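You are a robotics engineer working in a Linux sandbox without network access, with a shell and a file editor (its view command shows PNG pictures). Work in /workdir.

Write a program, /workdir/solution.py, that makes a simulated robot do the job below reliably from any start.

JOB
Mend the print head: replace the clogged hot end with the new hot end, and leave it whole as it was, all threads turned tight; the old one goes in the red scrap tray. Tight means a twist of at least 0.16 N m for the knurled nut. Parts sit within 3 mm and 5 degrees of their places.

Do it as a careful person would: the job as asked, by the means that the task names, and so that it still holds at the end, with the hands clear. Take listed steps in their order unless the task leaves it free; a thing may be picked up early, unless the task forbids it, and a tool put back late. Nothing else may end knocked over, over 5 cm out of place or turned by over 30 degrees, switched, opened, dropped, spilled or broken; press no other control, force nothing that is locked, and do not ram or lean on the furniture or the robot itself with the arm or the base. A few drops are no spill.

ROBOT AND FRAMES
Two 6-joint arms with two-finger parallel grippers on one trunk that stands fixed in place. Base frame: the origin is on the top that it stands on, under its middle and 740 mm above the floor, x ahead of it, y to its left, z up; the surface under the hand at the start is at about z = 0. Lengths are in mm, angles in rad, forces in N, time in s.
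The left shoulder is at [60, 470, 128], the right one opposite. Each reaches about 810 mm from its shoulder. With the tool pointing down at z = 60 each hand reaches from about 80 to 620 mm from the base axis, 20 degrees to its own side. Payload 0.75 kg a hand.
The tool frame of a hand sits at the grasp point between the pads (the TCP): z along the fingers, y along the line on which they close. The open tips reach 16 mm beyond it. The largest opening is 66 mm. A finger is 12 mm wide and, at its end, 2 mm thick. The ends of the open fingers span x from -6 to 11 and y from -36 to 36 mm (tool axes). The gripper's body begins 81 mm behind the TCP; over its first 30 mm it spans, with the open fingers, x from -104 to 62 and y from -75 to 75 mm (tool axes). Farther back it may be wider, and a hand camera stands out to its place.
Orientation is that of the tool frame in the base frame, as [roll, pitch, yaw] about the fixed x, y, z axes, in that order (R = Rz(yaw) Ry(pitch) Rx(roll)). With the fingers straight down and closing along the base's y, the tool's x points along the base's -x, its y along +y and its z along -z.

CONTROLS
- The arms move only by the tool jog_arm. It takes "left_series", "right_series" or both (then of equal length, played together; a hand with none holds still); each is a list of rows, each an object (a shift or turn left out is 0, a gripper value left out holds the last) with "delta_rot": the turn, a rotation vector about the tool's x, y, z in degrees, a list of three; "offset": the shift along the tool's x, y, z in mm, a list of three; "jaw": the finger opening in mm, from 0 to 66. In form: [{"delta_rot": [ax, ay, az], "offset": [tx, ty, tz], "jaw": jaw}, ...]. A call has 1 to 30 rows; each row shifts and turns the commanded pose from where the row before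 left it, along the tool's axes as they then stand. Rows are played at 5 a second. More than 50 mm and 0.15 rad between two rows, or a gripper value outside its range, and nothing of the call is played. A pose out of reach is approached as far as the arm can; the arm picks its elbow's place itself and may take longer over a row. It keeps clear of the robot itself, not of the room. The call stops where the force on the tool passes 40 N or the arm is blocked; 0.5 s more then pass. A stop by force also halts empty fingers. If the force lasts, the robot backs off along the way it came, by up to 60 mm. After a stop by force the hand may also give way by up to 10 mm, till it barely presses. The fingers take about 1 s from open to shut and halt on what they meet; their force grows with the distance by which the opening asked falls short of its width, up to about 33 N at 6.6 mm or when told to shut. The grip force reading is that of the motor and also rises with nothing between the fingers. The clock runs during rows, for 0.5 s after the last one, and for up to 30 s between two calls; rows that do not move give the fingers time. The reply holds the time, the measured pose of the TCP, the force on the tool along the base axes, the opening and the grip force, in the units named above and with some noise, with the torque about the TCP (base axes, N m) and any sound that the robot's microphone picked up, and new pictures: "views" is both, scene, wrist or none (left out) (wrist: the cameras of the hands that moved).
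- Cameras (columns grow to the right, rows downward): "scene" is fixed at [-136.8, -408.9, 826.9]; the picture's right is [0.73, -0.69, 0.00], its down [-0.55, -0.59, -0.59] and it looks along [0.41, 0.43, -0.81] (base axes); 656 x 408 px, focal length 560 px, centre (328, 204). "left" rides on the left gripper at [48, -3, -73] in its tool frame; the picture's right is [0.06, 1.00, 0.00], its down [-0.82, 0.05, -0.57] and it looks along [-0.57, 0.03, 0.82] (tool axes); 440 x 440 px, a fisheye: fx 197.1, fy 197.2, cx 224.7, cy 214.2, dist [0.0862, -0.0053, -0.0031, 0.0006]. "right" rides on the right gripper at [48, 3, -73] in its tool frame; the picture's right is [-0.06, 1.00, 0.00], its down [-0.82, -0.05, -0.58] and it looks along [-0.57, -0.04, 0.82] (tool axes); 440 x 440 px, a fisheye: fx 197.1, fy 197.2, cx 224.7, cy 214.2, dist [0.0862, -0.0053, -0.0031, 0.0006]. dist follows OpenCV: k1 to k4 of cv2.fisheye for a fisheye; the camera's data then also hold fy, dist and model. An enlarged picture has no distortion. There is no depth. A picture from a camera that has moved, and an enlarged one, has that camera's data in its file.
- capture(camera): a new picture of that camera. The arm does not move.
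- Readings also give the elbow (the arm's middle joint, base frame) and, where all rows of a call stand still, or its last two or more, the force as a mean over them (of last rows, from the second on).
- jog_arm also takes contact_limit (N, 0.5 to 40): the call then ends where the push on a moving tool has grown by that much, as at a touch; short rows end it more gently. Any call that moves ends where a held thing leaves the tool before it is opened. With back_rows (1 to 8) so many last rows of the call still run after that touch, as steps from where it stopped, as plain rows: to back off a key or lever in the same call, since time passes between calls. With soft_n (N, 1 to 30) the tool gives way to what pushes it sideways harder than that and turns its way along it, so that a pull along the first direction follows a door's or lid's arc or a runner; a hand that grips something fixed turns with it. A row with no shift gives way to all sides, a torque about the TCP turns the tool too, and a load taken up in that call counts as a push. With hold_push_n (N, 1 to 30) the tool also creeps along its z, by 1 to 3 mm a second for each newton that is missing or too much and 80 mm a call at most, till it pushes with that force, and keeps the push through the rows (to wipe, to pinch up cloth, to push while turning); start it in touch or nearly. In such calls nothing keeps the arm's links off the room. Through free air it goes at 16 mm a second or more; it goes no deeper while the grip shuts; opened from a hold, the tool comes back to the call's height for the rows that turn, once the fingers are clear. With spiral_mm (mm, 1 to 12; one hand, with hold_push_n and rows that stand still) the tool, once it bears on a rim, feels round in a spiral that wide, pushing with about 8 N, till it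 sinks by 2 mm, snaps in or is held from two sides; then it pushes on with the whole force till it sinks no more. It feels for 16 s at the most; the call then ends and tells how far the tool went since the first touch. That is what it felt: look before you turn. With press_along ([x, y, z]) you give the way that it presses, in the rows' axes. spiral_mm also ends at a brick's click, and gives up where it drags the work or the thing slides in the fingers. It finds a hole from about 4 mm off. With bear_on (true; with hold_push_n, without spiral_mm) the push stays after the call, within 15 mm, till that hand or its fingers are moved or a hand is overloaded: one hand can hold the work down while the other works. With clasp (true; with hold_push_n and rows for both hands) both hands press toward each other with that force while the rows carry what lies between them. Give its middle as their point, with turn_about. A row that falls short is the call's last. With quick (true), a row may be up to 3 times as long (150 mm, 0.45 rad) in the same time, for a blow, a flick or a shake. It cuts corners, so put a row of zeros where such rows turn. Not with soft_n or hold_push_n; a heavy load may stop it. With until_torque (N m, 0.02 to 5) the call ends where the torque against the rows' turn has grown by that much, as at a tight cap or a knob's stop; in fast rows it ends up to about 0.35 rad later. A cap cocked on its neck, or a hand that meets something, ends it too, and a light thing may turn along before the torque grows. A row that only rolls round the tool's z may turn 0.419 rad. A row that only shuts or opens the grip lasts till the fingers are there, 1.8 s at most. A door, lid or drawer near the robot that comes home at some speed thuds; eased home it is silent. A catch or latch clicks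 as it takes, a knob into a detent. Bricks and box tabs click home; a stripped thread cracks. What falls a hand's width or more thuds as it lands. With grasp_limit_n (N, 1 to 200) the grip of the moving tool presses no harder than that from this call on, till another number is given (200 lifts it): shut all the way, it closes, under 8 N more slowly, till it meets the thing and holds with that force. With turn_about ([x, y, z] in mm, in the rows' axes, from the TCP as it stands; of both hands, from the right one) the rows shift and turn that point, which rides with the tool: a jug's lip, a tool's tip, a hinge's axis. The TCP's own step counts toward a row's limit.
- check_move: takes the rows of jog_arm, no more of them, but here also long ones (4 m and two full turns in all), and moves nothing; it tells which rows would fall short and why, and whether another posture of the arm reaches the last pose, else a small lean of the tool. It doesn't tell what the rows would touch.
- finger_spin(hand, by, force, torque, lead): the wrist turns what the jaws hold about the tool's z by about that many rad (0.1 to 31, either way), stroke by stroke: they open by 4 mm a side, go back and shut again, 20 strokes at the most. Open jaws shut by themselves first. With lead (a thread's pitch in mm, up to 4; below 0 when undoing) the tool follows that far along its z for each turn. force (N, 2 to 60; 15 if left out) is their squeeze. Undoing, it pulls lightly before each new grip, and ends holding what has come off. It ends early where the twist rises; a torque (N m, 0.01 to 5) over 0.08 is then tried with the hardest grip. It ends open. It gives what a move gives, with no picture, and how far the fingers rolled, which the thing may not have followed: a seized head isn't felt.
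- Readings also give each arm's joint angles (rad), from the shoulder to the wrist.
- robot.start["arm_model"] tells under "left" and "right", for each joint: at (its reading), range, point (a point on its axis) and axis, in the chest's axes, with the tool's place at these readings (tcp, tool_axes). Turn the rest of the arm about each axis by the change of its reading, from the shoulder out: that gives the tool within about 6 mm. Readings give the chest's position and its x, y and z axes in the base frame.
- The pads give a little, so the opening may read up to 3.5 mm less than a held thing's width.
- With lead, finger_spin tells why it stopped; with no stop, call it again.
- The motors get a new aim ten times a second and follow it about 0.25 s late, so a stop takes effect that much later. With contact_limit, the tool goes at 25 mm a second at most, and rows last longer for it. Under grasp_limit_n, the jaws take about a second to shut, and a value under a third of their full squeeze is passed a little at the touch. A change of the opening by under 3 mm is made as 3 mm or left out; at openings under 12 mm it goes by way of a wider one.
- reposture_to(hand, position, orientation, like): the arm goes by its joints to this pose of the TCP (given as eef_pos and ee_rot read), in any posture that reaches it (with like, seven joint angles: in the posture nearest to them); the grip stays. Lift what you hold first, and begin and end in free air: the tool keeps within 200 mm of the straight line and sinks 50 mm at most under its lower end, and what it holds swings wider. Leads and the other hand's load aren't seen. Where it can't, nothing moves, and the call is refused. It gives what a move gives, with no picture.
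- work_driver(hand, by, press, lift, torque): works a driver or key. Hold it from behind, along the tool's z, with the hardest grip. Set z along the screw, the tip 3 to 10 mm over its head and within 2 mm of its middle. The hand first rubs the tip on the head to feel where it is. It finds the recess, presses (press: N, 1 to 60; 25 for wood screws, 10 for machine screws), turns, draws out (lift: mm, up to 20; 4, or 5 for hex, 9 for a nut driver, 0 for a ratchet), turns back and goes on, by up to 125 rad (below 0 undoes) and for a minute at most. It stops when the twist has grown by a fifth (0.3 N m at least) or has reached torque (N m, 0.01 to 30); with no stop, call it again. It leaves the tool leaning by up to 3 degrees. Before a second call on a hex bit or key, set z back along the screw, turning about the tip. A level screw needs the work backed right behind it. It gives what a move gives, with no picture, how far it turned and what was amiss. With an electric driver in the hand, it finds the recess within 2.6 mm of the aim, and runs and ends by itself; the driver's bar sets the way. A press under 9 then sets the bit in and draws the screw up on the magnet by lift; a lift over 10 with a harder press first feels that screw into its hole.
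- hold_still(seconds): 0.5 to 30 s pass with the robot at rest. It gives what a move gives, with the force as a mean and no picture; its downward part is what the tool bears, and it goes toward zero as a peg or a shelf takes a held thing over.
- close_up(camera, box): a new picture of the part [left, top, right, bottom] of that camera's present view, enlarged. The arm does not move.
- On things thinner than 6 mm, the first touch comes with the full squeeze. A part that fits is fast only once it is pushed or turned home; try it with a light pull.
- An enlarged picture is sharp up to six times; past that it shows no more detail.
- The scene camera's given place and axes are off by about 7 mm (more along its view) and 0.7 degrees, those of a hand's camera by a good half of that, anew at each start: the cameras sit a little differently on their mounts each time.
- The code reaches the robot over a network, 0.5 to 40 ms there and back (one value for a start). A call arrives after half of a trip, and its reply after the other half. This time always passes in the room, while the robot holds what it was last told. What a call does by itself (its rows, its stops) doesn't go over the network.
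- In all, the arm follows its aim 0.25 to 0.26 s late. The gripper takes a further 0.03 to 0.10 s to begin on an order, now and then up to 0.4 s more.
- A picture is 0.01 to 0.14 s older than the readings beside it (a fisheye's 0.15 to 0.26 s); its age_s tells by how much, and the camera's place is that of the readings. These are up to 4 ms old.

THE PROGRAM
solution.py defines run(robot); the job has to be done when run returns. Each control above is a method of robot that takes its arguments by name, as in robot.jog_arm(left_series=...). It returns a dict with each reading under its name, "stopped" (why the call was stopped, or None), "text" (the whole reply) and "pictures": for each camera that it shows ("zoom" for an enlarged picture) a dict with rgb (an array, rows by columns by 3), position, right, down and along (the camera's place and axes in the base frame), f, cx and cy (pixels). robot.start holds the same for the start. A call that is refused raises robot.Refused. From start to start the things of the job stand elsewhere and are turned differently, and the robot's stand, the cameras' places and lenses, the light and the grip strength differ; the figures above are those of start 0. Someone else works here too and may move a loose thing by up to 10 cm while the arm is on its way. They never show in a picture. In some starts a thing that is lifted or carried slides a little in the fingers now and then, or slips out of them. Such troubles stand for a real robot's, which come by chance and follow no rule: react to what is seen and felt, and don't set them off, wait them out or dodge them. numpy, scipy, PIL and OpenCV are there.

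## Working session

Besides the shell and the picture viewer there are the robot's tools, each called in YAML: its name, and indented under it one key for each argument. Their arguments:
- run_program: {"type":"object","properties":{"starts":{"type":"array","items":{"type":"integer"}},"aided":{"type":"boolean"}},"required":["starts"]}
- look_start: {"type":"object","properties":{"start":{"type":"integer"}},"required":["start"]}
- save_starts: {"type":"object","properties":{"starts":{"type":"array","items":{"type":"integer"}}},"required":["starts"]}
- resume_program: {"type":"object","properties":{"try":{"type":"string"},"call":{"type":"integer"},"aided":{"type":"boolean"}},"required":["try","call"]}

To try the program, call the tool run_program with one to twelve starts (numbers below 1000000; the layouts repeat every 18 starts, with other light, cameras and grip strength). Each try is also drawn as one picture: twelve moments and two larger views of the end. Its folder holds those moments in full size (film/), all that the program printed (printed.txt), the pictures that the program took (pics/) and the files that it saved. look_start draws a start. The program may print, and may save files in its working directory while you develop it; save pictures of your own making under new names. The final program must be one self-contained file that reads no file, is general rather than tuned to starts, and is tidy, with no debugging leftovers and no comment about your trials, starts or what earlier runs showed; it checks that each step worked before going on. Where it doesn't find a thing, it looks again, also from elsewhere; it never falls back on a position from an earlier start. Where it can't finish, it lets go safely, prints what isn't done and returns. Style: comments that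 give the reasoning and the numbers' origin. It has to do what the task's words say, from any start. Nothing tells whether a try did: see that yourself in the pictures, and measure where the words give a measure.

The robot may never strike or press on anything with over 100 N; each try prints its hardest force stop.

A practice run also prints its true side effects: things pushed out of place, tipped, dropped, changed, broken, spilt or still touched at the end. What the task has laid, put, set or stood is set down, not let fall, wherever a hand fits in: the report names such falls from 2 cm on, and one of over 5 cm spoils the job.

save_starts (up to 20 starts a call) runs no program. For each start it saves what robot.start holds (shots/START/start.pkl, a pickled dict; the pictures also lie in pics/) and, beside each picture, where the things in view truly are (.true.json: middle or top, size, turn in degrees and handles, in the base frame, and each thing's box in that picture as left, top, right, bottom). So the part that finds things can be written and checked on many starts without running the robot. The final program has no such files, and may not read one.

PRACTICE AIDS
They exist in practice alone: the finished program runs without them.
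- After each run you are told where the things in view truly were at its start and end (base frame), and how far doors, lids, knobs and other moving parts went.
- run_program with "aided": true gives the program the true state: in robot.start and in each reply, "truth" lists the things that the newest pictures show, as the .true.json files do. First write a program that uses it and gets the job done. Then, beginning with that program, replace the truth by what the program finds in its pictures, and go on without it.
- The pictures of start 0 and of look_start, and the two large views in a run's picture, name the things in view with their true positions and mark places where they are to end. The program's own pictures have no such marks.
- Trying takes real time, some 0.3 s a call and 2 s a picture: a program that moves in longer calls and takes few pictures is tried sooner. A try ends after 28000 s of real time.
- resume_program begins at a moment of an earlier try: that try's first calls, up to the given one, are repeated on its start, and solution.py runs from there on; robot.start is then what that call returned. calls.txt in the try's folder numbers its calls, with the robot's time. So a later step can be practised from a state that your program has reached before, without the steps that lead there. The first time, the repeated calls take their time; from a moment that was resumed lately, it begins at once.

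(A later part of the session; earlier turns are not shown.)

View /workdir/v/a.png

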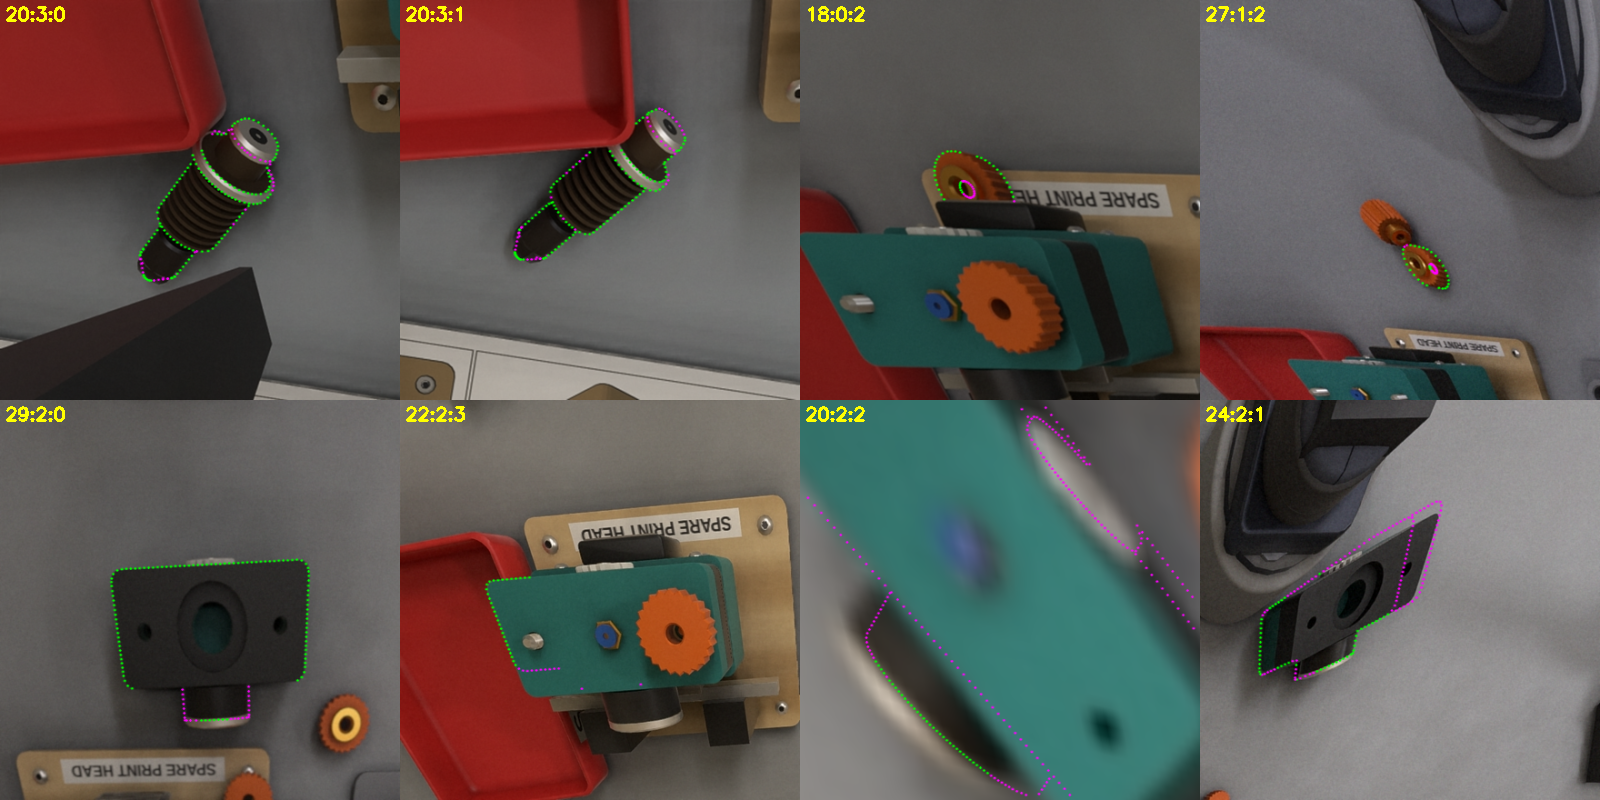

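```bash
cd /workdir && wc -l src/*.py && cat src/a_geom.py src/b_models.py
```

```text
   142 src/a_geom.py
   108 src/b_models.py
   248 src/c_vision.py
    76 src/d_kin.py
   280 src/e_arm.py
   150 src/f_parts.py
   293 src/g_bench.py
   354 src/h_hands.py
   405 src/i_job.py
  2056 total
import functools
import itertools

import cv2
import numpy as np
from scipy import ndimage
from scipy.sparse.csgraph import dijkstra
from scipy.spatial.transform import Rotation

# ---------------------------------------------------------------------------
# Frames. A pose is a 4 x 4 matrix in millimetres; angles in code are degrees
# unless a name says otherwise.
# ---------------------------------------------------------------------------


def pose(rot=None, at=(0, 0, 0)):
    t = np.eye(4)
    if rot is not None:
        t[:3, :3] = rot
    t[:3, 3] = at
    return t


def shift(x=0.0, y=0.0, z=0.0):
    return pose(at=(x, y, z))


def turn(axis, degrees):
    return pose(Rotation.from_euler(axis, degrees, degrees=True).as_matrix())


def inv(t):
    return pose(t[:3, :3].T, -t[:3, :3].T @ t[:3, 3])


def apply(t, points):
    return np.asarray(points, float) @ t[:3, :3].T + t[:3, 3]


def twist(six):
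    """The pose for a shift (mm) followed by a rotation vector (rad)."""
    return pose(Rotation.from_rotvec(six[3:]).as_matrix(), six[:3])


def untwist(t):
    return np.r_[t[:3, 3], Rotation.from_matrix(t[:3, :3]).as_rotvec()]


def gap(a, b):
    """Shift and rotation vector, along the outer axes, that take pose a to b."""
    return np.r_[b[:3, 3] - a[:3, 3], Rotation.from_matrix(b[:3, :3] @ a[:3, :3].T).as_rotvec()]


def moved(t, six):
    """The inverse of gap: pose t shifted and turned along the outer axes."""
    return pose(Rotation.from_rotvec(six[3:]).as_matrix() @ t[:3, :3], t[:3, 3] + six[:3])


def unit(v):
    return v / np.linalg.norm(v, axis=-1, keepdims=True)


def heading(v):
    return np.degrees(np.arctan2(v[1], v[0]))


def wrap(degrees):
    return (degrees + 180.0) % 360.0 - 180.0


def angle_between(a, b):
    return np.degrees(np.arccos(np.clip(unit(a) @ unit(b), -1, 1)))


def spread(mm, degrees):
    """Standard deviations of a pose: three shifts and three turns."""
    return np.r_[np.broadcast_to(mm, 3), np.radians(np.broadcast_to(degrees, 3))]


class Solid:
    """A convex solid of one material, lofted between two like polygons."""

    def __init__(self, stuff, foot, top, traced=True):
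        self.stuff, self.traced = stuff, traced
        foot, top = np.array(foot, float), np.array(top, float)
        n = len(foot)
        self.corners = np.vstack([foot, top])
        self.middle = self.corners.mean(0)
        this, after = np.arange(n), (np.arange(n) + 1) % n
        cap = np.cross(foot[n // 3] - foot[0], foot[2 * n // 3 + (n == 4)] - foot[0])
        normals = unit(np.vstack([np.cross(foot[after] - foot, top - foot), cap, cap]))
        on_face = np.vstack([foot, foot[0], top[0]])
        self.normals = normals * np.sign(np.sum(normals * (on_face - self.middle), 1))[:, None]
        self.offsets = np.sum(self.normals * on_face, 1)
        # Each edge: its two corners and the two faces that meet in it.
        self.edges = np.vstack([np.c_[this, after, this, np.full(n, n)],
                                np.c_[this + n, after + n, this, np.full(n, n + 1)],
                                np.c_[after, after + n, this, after]])

    def depth(self, eye, rays):
        """How far along each ray the solid begins; infinite for a miss."""
        slope = rays @ self.normals.T
        with np.errstate(divide="ignore", invalid="ignore"):
            reach = (self.offsets - self.normals @ eye) / slope
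        enter = np.where(slope < 0, reach, -np.inf).max(1)
        leave = np.where(slope >= 0, reach, np.inf).min(1)
        return np.where((enter < leave) & (enter > 0), enter, np.inf)

    def outline(self, eye):
        """Corner pairs of the edges that bound the solid as seen from eye."""
        seen = self.normals @ eye > self.offsets
        return self.edges[seen[self.edges[:, 2]] != seen[self.edges[:, 3]], :2]


def block(stuff, xs, ys, zs, corner=0.0, traced=True):
    """A box whose upright edges are rounded with the radius corner."""
    plan = []
    for k, (x, y) in enumerate([(xs[1] - corner, ys[1] - corner), (xs[0] + corner, ys[1] - corner),
                                (xs[0] + corner, ys[0] + corner), (xs[1] - corner, ys[0] + corner)]):
        for a in np.radians(90 * k + np.linspace(0, 90, 4 if corner else 1)):
            plan.append((x + corner * np.cos(a), y + corner * np.sin(a)))
    return Solid(stuff, *[[(x, y, z) for x, y in plan] for z in zs], traced)


def rod(stuff, radius, zs, place=np.eye(4), traced=True):
    """A cylinder along the z of place; two radii make it a cone."""
    a = np.linspace(0, 2 * np.pi, 24, endpoint=False)
    rings = [apply(place, np.c_[r * np.cos(a), r * np.sin(a), np.full(24, z)])
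             for r, z in zip(np.broadcast_to(radius, 2), zs)]
    return Solid(stuff, *rings, traced)



def distance(points, bodies):
    """From each point to the nearest body (a list of solids with its pose);
    a little short near edges, and below zero inside."""
    nearest = np.full(points.shape[:-1], np.inf)
    for solids, place in bodies:
        local = apply(inv(place), points)
        for solid in solids:
            nearest = np.minimum(nearest, (local @ solid.normals.T - solid.offsets).max(-1))
    return nearest

# ---------------------------------------------------------------------------
# The parts, as measured on enlarged pictures from all sides. The print head's
# frame lies on the table under the hot end's axis, x toward the rail.
# ---------------------------------------------------------------------------

# Colours as they look beside a table of grey level 140.
COLOUR = dict(table=(140, 140, 140), wood=(165, 135, 95), label=(205, 205, 205), teal=(35, 95, 90),
              orange=(200, 90, 28), red=(160, 40, 40), blue=(45, 75, 140), brass=(190, 135, 50),
              metal=(185, 185, 185), shiny=(160, 160, 160),
              grey=(110, 110, 112), burnt=(60, 50, 42), black=(35, 35, 35), finger=(38, 38, 38))
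# How far (mm) teeth and fins make an outline stray from its model's.
ROUGH = dict(orange=0.5)
PIXEL_MIDDLE = 0.5
FISHEYE_RADIUS = 228
ALONG_X = turn("y", 90)

FRAME = [block("wood", (-45, 62), (-65, 65), (0, 12), 6),
         block("label", (-41.5, -30.5), (-42, 42), (11, 12.2)),
         block("teal", (-22, 22), (-39, 39), (38, 76), 4),
         block("black", (-30, -22), (-16.4, 16.4), (40.5, 74.5)),
         block("black", (34, 54), (20, 40), (12, 70)),
         block("black", (34, 54), (-40, -20), (12, 70)),
         block("metal", (28, 34), (-56, 56), (48, 62))]
DECK = 76.0
EXTRUDER = [block("black", (-19, 19), (-39, 39), (0, 18.5), 4),
            block("teal", (-19, 19), (-39, 39), (18.5, 33), 4),
            rod("black", 15.4, (19, 31.7), shift(z=17) @ ALONG_X),
            rod("metal", 15.4, (31.7, 35.2), shift(z=17) @ ALONG_X),
            rod("metal", 9.6, (-21, -19), shift(z=20.2) @ ALONG_X),
            rod("brass", 4.2, (33, 37), traced=False)]
# A nut's outline alone would fit it tilted either way; its hole tells which.
NUT = [rod("brass", 6.8, (0.1, 5)), rod("orange", 12.1, (5, 14.9)), rod("burnt", 2.7, (0, 0.1)), rod("burnt", 2.7, (14.9, 15))]
# A hot end's frame lies under its flange, z toward the neck.
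HOT_END = [rod("brass", (1, 3.7), (-59, -55.8)), rod("brass", 3.7, (-55.8, -52.6), traced=False),
           rod("blue", (5.3, 7.5), (-52.6, -50)), rod("blue", 7.5, (-50, -36.2)),
           rod("black", 7.1, (-36.2, -35.7), traced=False), rod("shiny", 2.2, (-36, -29.8), traced=False),
           rod("shiny", 11, (-29.8, 0)), rod("shiny", 14, (0, 3.2)), rod("shiny", 8, (3.2, 15.8)),
           rod("shiny", (8, 6.8), (15.8, 17))]
CLOGGED = [rod("black", (2, 7), (-59, -51)), rod("black", 7, (-51, -36)), rod("burnt", 11, (-29.8, 0)),
           rod("shiny", 14, (0, 3)), rod("burnt", 12.5, (3, 3.3)), rod("burnt", 8, (3.3, 14)), rod("shiny", (8, 7), (14, 17))]
RIM = np.array([(65, 45), (60, 50), (-60, 50), (-65, 45), (-65, -45), (-60, -50), (60, -50), (65, -45)])
TRAY = [block("red", (-61, 61), (-46, 46), (0, 4), traced=False)] + [
    Solid("red", *[np.c_[[a, b, 0.94 * b, 0.94 * a], [z] * 4] for z in (0, 32)]) for a, b in zip(RIM, np.roll(RIM, 1, 0))]
# Only to be kept clear of: the studs, the screwed-down stand beside the head, the
# leaflet (its width and its side view) and the robot's own trunk (in the base frame).
STUD, STUD_TOP, THREAD, PITCH = 28.0, 116.0, 5.0, 0.8
FRAME += [rod("shiny", 2.5, (DECK, STUD_TOP), shift(y=side * STUD), traced=False) for side in (1, -1)]
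STAND = [block("grey", (-34, 22), (112, 168), (0, 6)), rod("grey", 15, (6, 33), shift(-6, 140))]
SHEET, LEAFLET = 420.0, [(0, 0), (193, 0), (193, 265), (134, 265)]
TRUNK = [rod("grey", 48, (0, 55)), rod("black", 31, (55, 84)), block("black", (-21, 21), (-21, 21), (84, 110)),
         rod("black", (17, 65), (0, 550), shift(z=95) @ turn("y", -17))]


def placed(solids, place):
    return [Solid(s.stuff, *np.split(apply(place, s.corners), 2), s.traced) for s in solids]


def fingers(opening, stuff="finger", back=-50.0):
    """The two wedges in the tool frame, from the tips to z = back."""
    wedges = []
    for side in (1, -1):
        rings = []
        for z in (16.0, back):
            t = (16 - z) / 30
            inner, outer = side * (opening / 2 + 3 * t), side * (opening / 2 + 1.6 + 13.9 * t)
            rings.append([(-1.4 - 10.9 * t, inner, z), (8.6 + 5.8 * t, inner, z),
                          (8.6 + 5.8 * t, outer, z), (-1.4 - 10.9 * t, outer, z)])
        wedge = Solid(stuff, *rings)
        wedge.edges = wedge.edges[wedge.edges[:, 3] != 5]
        wedges.append(wedge)
    return wedges


# What else of the hand its own camera sees: the finger roots and the rail.
PALM = [block("finger", (-40, 14), (-90, 90), (-110, -50))]


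def sprinkle(solids, spacing):
    """Points all over the faces of some solids, about spacing apart."""
    points = []
    for solid in solids:
        foot, top = np.split(solid.corners, 2)
        ring = np.linspace(0, len(foot), int(np.linalg.norm(np.roll(foot, 1, 0) - foot, axis=1).sum() / spacing) + 4)
        ring = np.r_[ring, np.arange(4)] if len(foot) == 4 else ring
        foot, top = [np.stack([np.interp(ring, np.arange(len(r)), c, period=len(r)) for c in r.T], 1) for r in (foot, top)]
        points += list(np.linspace(foot, top, int(np.linalg.norm(top - foot, axis=1).max() / spacing) + 2))
        for end in (foot, top):
            rings = int(np.linalg.norm(end - end.mean(0), axis=1).max() / spacing)
            points += list(np.linspace(end, end.mean(0, keepdims=True), rings + 2)[1:-1])
    return np.vstack(points)


# The gripper's body as the robot's data give it, the camera, and the wrist.
HAND = sprinkle([block("finger", (-104, 62), (-75, 75), (-111, -81)), block("finger", (28, 62), (-22, 22), (-81, -66)),
                 block("finger", (-18, 18), (-62, 62), (-81, -50)), block("finger", (-40, 40), (-45, 45), (-230, -111))], 20)


@functools.lru_cache(None)
def hand_points(opening):
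    return np.vstack([HAND, sprinkle(fingers(opening), 7)])


def over_table(tool, opening, table=0.0):
    """The room under a hand. The finger tips are placed by sight and count
    double; the body is out on a lever and counts two fifths."""
    points = hand_points(opening)
    return np.min((apply(tool, points)[:, 2] - table) * np.where(points[:, 2] > 0, 2, 0.4))
```

```bash
cd /workdir && cat src/c_vision.py src/d_kin.py
```

```text
# ---------------------------------------------------------------------------
# Seeing: a part's pose is found by laying its model's outline on the picture.
# ---------------------------------------------------------------------------


def tone(rgb):
    """Brightness, red-green and yellow-blue of colours, as logarithms: a step
    between two materials then stays the same under any exposure or cast. The
    12 grey levels that are added keep the grain of black things small."""
    r, g, b = np.moveaxis(np.log(np.asarray(rgb, np.float32) + 12), -1, 0)
    return np.stack([0.5 * (r + g + b) / 3, r - g, (r + g) / 2 - b], -1)


class View:
    """One picture, with the means to go between its pixels and camera rays."""

    def __init__(self, picture):
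        self.rgb = np.ascontiguousarray(picture["rgb"])
        self.size = np.array(self.rgb.shape[1::-1])
        self.focal = np.array([picture["f"], picture.get("fy", picture["f"])])
        self.centre = np.array([picture["cx"], picture["cy"]]) - PIXEL_MIDDLE
        self.dist = picture["dist"] if picture.get("model") == "fisheye" else None
        axes = np.array([picture["right"], picture["down"], picture["along"]], float).T
        self.told = pose(Rotation.from_matrix(axes).as_matrix(), picture["position"])
        self.smooth = cv2.GaussianBlur(self.rgb.astype(np.float32), (0, 0), 0.8)
        self.tones = tone(self.smooth)

    def bend(self, angle):
        return angle * np.polyval([*self.dist[::-1], 1.0], angle ** 2)

    def pixels(self, points):
        points = np.asarray(points, float)
        flat, deep = points[..., :2], points[..., 2:]
        if self.dist is None:
            return flat / np.maximum(deep, 1e-3) * self.focal + self.centre
        off = np.linalg.norm(flat, axis=-1, keepdims=True) + 1e-9
        return flat / off * self.bend(np.minimum(np.arctan2(off, deep), 1.6)) * self.focal + self.centre

    def rays(self, pixels):
        flat = (np.asarray(pixels, float) - self.centre) / self.focal
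        off = np.linalg.norm(flat, axis=-1, keepdims=True) + 1e-9
        if self.dist is None:
            angle = np.arctan(off)
        else:
            table = np.linspace(0, 1.6, 400)
            angle = np.interp(off, self.bend(table), table)
        return np.concatenate([flat / off * np.sin(angle), np.cos(angle)], -1)

    def holds(self, pixels, margin=0):
        inside = np.all((pixels >= margin) & (pixels <= self.size - 1 - margin), -1)
        if self.dist is not None:
            inside &= np.linalg.norm(pixels - self.centre, axis=-1) < FISHEYE_RADIUS - margin
        return inside

    def coloured(self, stuff):
        """The pixels of a material's hue, within 17 degrees and at least half
        as strong, after taking off the cast that the grey things show. Black
        is what has under half of their brightness."""
        chroma = self.tones[..., 1:]
        grey = (np.linalg.norm(chroma, axis=2) < 0.35) & (self.smooth.min(2) > 45)
        if not grey.any():
            return grey
        if stuff == "black":
            return self.smooth.max(2) < 0.5 * np.median(self.smooth[grey])
        chroma = chroma - np.median(chroma[grey], 0)
        wanted = tone(COLOUR[stuff])[1:]
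        part = chroma @ unit(wanted)
        return (part > 0.45 * np.linalg.norm(wanted)) & (part > 0.956 * np.linalg.norm(chroma, axis=2))

    def on_level(self, camera, pixels, height):
        """Where the rays of pixels meet the level plane at a height."""
        rays = self.rays(pixels) @ camera[:3, :3].T
        return camera[:3, 3] + rays * (height - camera[2, 3]) / np.minimum(rays[..., 2:], -0.02)

    def patches(self, camera, stuff, bodies=()):
        """The middle pixel of each patch of a colour, and the area (mm2) of table
        that it covers. What known bodies account for is left out."""
        mask = self.coloured(stuff)
        pixels = np.argwhere(mask)[:, ::-1]
        alike = ("black", "finger", "burnt", "teal") if stuff == "black" else (stuff,)
        known = np.zeros_like(mask)
        known[mask] = np.isin(first_hit(bodies, self.rays(pixels))[0], alike) | ~self.holds(pixels, 2)
        labels, _ = ndimage.label(ndimage.binary_opening(mask & ~ndimage.binary_dilation(known, iterations=2), np.ones((2, 2))))
        found = []
        for number, window in enumerate(ndimage.find_objects(labels), 1):
            pixels = np.argwhere(labels[window] == number)[:, ::-1] + [window[1].start, window[0].start]
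            cell = self.on_level(camera, pixels.mean(0) + np.array([[0, 0], [1, 0], [0, 1]]), 0)
            found.append((pixels.mean(0), len(pixels) * np.linalg.norm(np.cross(cell[1] - cell[0], cell[2] - cell[0]))))
        return found

    def read(self, image, pixels):
        flat = np.float32(pixels).reshape(-1, pixels.shape[-2], 2)
        values = cv2.remap(image, flat, None, cv2.INTER_LINEAR, borderMode=cv2.BORDER_REPLICATE)
        return values.reshape(pixels.shape[:-1] + image.shape[2:])


def first_hit(bodies, rays):
    """Material and distance of what each camera ray meets first. A body is a
    list of solids with its pose in the camera; a ray that misses sees the table."""
    stuff = np.full(len(rays), "table", object)
    nearest = np.full(len(rays), np.inf)
    for solids, place in bodies:
        eye, local = inv(place)[:3, 3], rays @ place[:3, :3]
        for solid in solids:
            depth = solid.depth(eye, local)
            stuff[depth < nearest] = solid.stuff
            nearest = np.minimum(nearest, depth)
    return stuff, nearest


class Outline:
    """Points on the visible edges of a body, some five pixels apart, each with
    the step in tone that the two materials meeting there should make."""

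    def __init__(self, view, solids, place, others):
        eye = inv(place)[:3, 3]
        points, along, middles, stuff, weight = [], [], [], [], []
        for solid in (s for s in solids if s.traced):
            ends = solid.corners[solid.outline(eye)]
            length = np.linalg.norm(np.diff(view.pixels(apply(place, ends)), axis=1)[:, 0], axis=1)
            for (a, b), steps in zip(ends, np.clip(length / 5, 1e-3, 60)):
                count = max(1, round(steps))
                points.append(a + np.outer((np.arange(count) + 0.5) / count, b - a))
                along += [unit(b - a)] * count
                middles += [solid.middle] * count
                stuff += [solid.stuff] * count
                weight += [steps / count] * count
        points, stuff = np.vstack(points), np.array(stuff, object)
        seen = apply(place, points)
        pixels = view.pixels(seen)
        tangent = view.pixels(apply(place, points + 0.1 * np.array(along))) - pixels
        normals = unit(tangent[:, ::-1] * [1, -1] + 1e-12)
        inward = view.pixels(apply(place, 0.99 * points + 0.01 * np.array(middles))) - pixels
        normals *= -np.sign(np.sum(normals * inward, 1))[:, None]
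        bodies = [(solids, place)] + list(others)
        inner, inner_depth = first_hit(bodies, view.rays(pixels - 2.0 * normals))
        outer, outer_depth = first_hit(bodies, view.rays(pixels + 2.5 * normals))
        distance = np.linalg.norm(seen, axis=1)
        step = tone([COLOUR[s] for s in inner]) - tone([COLOUR[s] for s in outer])
        # 6 mm: an edge is hidden by what lies that much nearer than itself.
        size = np.linalg.norm(step, axis=1)
        # Polished metal may look lighter or darker than a grey that it borders.
        either = (stuff == "shiny") & (outer != "shiny") & (size < 0.3)
        keep = ((inner == stuff) & (outer != "finger") & view.holds(pixels, 5) & (seen[:, 2] > 10)
                & (np.minimum(inner_depth, outer_depth) > distance - 6) & (either | (size > 0.15)))
        self.points, self.normals, self.step = points[keep], normals[keep], step[keep]
        self.weight, self.either = np.array(weight)[keep], either[keep]
        self.slack = (np.array([ROUGH.get(s, 0) for s in stuff]) * view.focal[0] / distance)[keep]

    def likeness(self, view, pixels):
        """From 0 to 1: how well the picture shows each point's step at the
        pixels (points x candidates x 2). Shade and gloss change a step's size
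        far more than its direction, so mostly the direction counts."""
        across = 2.0 * self.normals[:, None]
        step = view.read(view.tones, pixels - across) - view.read(view.tones, pixels + across)
        size, wanted = np.linalg.norm(step, axis=2), np.linalg.norm(self.step, axis=1)[:, None] + 1e-6
        part = np.maximum(np.einsum("nkc,nc->nk", step, self.step) / wanted, 0)
        like = np.tanh(part / (0.5 * wanted)) * (part / (size + 0.02)) ** 2
        return np.where(self.either[:, None], 0.7 * np.tanh(size / 0.12), like) * view.holds(pixels, 3)

    def match(self, view, place, reach):
        """The pixel of each point's edge within reach pixels, and its likeness."""
        pixels = view.pixels(apply(place, self.points))
        steps = np.arange(-reach, reach + 0.1, 0.5)
        like = self.likeness(view, pixels[:, None] + steps[:, None] * self.normals[:, None])
        best = np.argmax(like * (1 - 0.3 * (steps / reach) ** 2), 1)
        rough = pixels + steps[best, None] * self.normals
        # The edge lies where the colour is half way between its two sides.
        fine = np.arange(-3.5, 3.6, 0.5)
        colours = view.read(view.smooth, rough[:, None] + fine[:, None] * self.normals[:, None])
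        change = unit(colours[:, :3].mean(1) - colours[:, -3:].mean(1) + 1e-6)
        slope = np.maximum(np.einsum("nkc,nc->nk", colours[:, :-2] - colours[:, 2:], change), 0) ** 2 + 1e-9
        centre = slope @ fine[1:-1] / slope.sum(1)
        return rough + centre[:, None] * self.normals, like[np.arange(len(best)), best]


class Fit:
    """A body's pose in the camera, the share of its outline that the picture
    bears out, the count of such edge points, the outline's mean likeness, and what
    it tells (an inverse covariance, in the body's axes). Its worth sums the likeness
    above 0.3, about what chance gives, and so compares outlines of unlike length."""

    def __init__(self, place, length=1.0, count=0.0, likeness=0.0, known=np.zeros((6, 6))):
        self.place, self.count, self.known = place, count, known
        self.share, self.merit, self.worth = count / length, likeness / length, likeness - 0.3 * length


def best(fits, count=1):
    return sorted(fits, key=lambda found: -found.worth)[:count]


def slide(view, solids, place, others, reach):
    """Moves a body across the line of sight, by up to reach pixels, to where
    its outline fits best."""
    outline = Outline(view, solids, place, others)
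    if len(outline.points) < 8:
        return Fit(place, 100)
    pixels = view.pixels(apply(place, outline.points))
    span = 3.0 * np.arange(-round(reach / 3), round(reach / 3) + 1)
    shifts = np.stack(np.meshgrid(span, span), -1).reshape(-1, 2)
    score = outline.weight @ outline.likeness(view, pixels[:, None] + shifts)
    middle = apply(place, outline.points).mean(0)
    goal = view.rays(view.pixels(middle) + shifts[np.argmax(score)]) * np.linalg.norm(middle)
    return Fit(shift(*(goal - middle)) @ place, outline.weight.sum(), likeness=score.max())


def fit(view, solids, guess, doubt, others=(), search=0, reaches=(12, 8, 5, 3, 3), start=None):
    """Fits a body's pose in the camera to a guess that is good to doubt (see
    spread; in the body's axes). others may hide or border it."""
    place = guess if start is None else start
    if search:
        place = slide(view, solids, place, others, search).place
    for reach in reaches:
        outline = Outline(view, solids, place, others)
        if len(outline.points) < 8:
            return Fit(guess, 100)
        target, like = outline.match(view, place, reach + round(outline.slack.max()))
        trust = outline.weight * like * (like > 0.25) / (1 + outline.slack ** 2)

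        def miss(t):
            return np.sum((view.pixels(apply(t, outline.points)) - target) * outline.normals, 1)

        # Blur and teeth may make all of the outline a little too wide or narrow.
        bias, priors = 0.0, np.r_[doubt, 0.3 + 0.6 * outline.slack.mean()] ** -2.0
        for _ in range(4):
            error = miss(place) + bias
            slopes = np.stack([(miss(place @ twist(1e-4 * e)) + bias - error) / 1e-4 for e in np.eye(6)] + [error * 0 + 1], 1)
            # Neighbouring points err alike, so each counts as good to 1 pixel only.
            weight = trust / (1 + (error / (0.25 * reach + 2 * outline.slack)) ** 2)
            known = slopes.T @ (weight[:, None] * slopes)
            strayed = np.r_[untwist(inv(guess) @ place), bias]
            step = -np.linalg.solve(known + np.diag(priors), slopes.T @ (weight * error) + strayed * priors)
            place, bias = place @ twist(step[:6]), bias + step[6]
    known = known[:6, :6] - np.outer(known[6, :6], known[6, :6]) / (known[6, 6] + priors[6])
    good = (like > 0.25) & (np.abs(miss(place) + bias) < 1.5 + outline.slack)
    return Fit(place, outline.weight.sum(), outline.weight[good].sum(), outline.weight[good] @ like[good], known)


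def refine(view, solids, guess, doubt, others):
    """A fit in an enlarged picture. Shadows and fins can hold an outline in a
    wrong place, so a doubtful one is begun anew from poses strewn round the guess."""
    fits = [fit(view, solids, guess, doubt, others, search) for search in (0, 48)]
    if best(fits)[0].share < 0.85:
        strewn = np.random.default_rng(0).normal(size=(40, 6)) * 1.7 * doubt
        starts = best((slide(view, solids, guess @ twist(six), others, 42) for six in strewn), 5)
        fits += [fit(view, solids, guess, doubt, others, reaches=(8, 5, 3, 3), start=start.place) for start in starts]
    return best(fits)[0]

# ---------------------------------------------------------------------------
# The arm's kinematics. Joints are counted waist, shoulder, elbow, forearm
# roll, wrist pitch, tool roll, in radians; the left arm reads its three
# turning joints with the opposite sign.
# ---------------------------------------------------------------------------

DOWN = turn("y", 180)
X, Y, Z = np.eye(3)


def hinge(axis, angle):
    i, j = (axis + 1) % 3, (axis + 2) % 3
    t = np.eye(4)
    t[i, i] = t[j, j] = np.cos(angle)
    t[j, i] = np.sin(angle)
    t[i, j] = -t[j, i]
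    return t


class Chain:
    """Six joints with a wrist whose three axes meet, sized from the arm model."""

    AXES = (2, 1, 1, 0, 1, 0)
    READ = [0, 1, 3, 4, 5, 6]

    def __init__(self, start, side):
        model = start["arm_model"][side]
        points = np.array(model["point"]) + start["chest position"]
        self.sign = np.array([-1, 1, 1, -1, 1, -1]) if side == "left" else np.ones(6)
        self.limits = np.array(model["range"])[self.READ]
        self.shoulder = points[1]
        upper = points[3] - points[1]
        self.upper, self.fore = np.linalg.norm(upper), np.linalg.norm(points[5] - points[3])
        self.hand = np.linalg.norm(np.array(model["tcp"]) - model["point"][5])
        self.lean = np.arccos(upper[2] / self.upper) * np.sign(upper[:2] @ (points[5] - points[1])[:2]) - model["at"][1]
        self.links = [shift(*self.shoulder), np.eye(4),
                      shift(self.upper * np.sin(self.lean), 0, self.upper * np.cos(self.lean)) @ turn("y", -90),
                      np.eye(4), shift(self.fore), np.eye(4), shift(self.hand) @ turn("y", 90)]

    def frames(self, q):
        """The frame behind each joint, and last the tool's."""
        t, out = np.eye(4), []
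        for link, axis, angle in zip(self.links, self.AXES, q):
            t = t @ link @ hinge(axis, angle)
            out.append(t)
        return out + [t @ self.links[6]]

    def tool(self, q):
        return self.frames(q)[6]

    def jacobian(self, q):
        frames = self.frames(q)
        axes = np.array([f[:3, a] for f, a in zip(frames, self.AXES)])
        levers = frames[6][:3, 3] - np.array([f[:3, 3] for f in frames[:6]])
        return np.hstack([np.cross(axes, levers), axes]).T

    def postures(self, tool, margin=0.0):
        """The joint angles, elbow up, that give this tool pose: none, one or two."""
        wrist = apply(tool, (0, 0, -self.hand)) - self.shoulder
        span = np.linalg.norm(wrist)
        if not 100 < span < self.upper + self.fore - 1 - 100 * margin:
            return []
        at_shoulder = np.arccos((self.upper ** 2 + span ** 2 - self.fore ** 2) / (2 * self.upper * span))
        at_wrist = np.arccos((self.fore ** 2 + span ** 2 - self.upper ** 2) / (2 * self.fore * span))
        slope = np.arccos(wrist[2] / span)
        shoulder = slope - at_shoulder - self.lean
        arm = [np.arctan2(wrist[1], wrist[0]), shoulder, slope + at_wrist - shoulder]
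        r = (inv(self.frames(arm + [0, 0, 0])[5]) @ tool @ turn("y", -90))[:3, :3]
        found = [np.array(arm + [np.arctan2(s * r[1, 0], -s * r[2, 0]), s * np.arccos(np.clip(r[0, 0], -1, 1)),
                                 np.arctan2(s * r[0, 1], s * r[0, 2])]) for s in (1, -1)]
        return [q for q in found if np.all((q > self.limits[:, 0] + margin) & (q < self.limits[:, 1] - margin))]

    def nearest(self, tool, near, margin=0.0):
        return min(self.postures(tool, margin), key=lambda q: np.abs(q - near).sum(), default=None)
```

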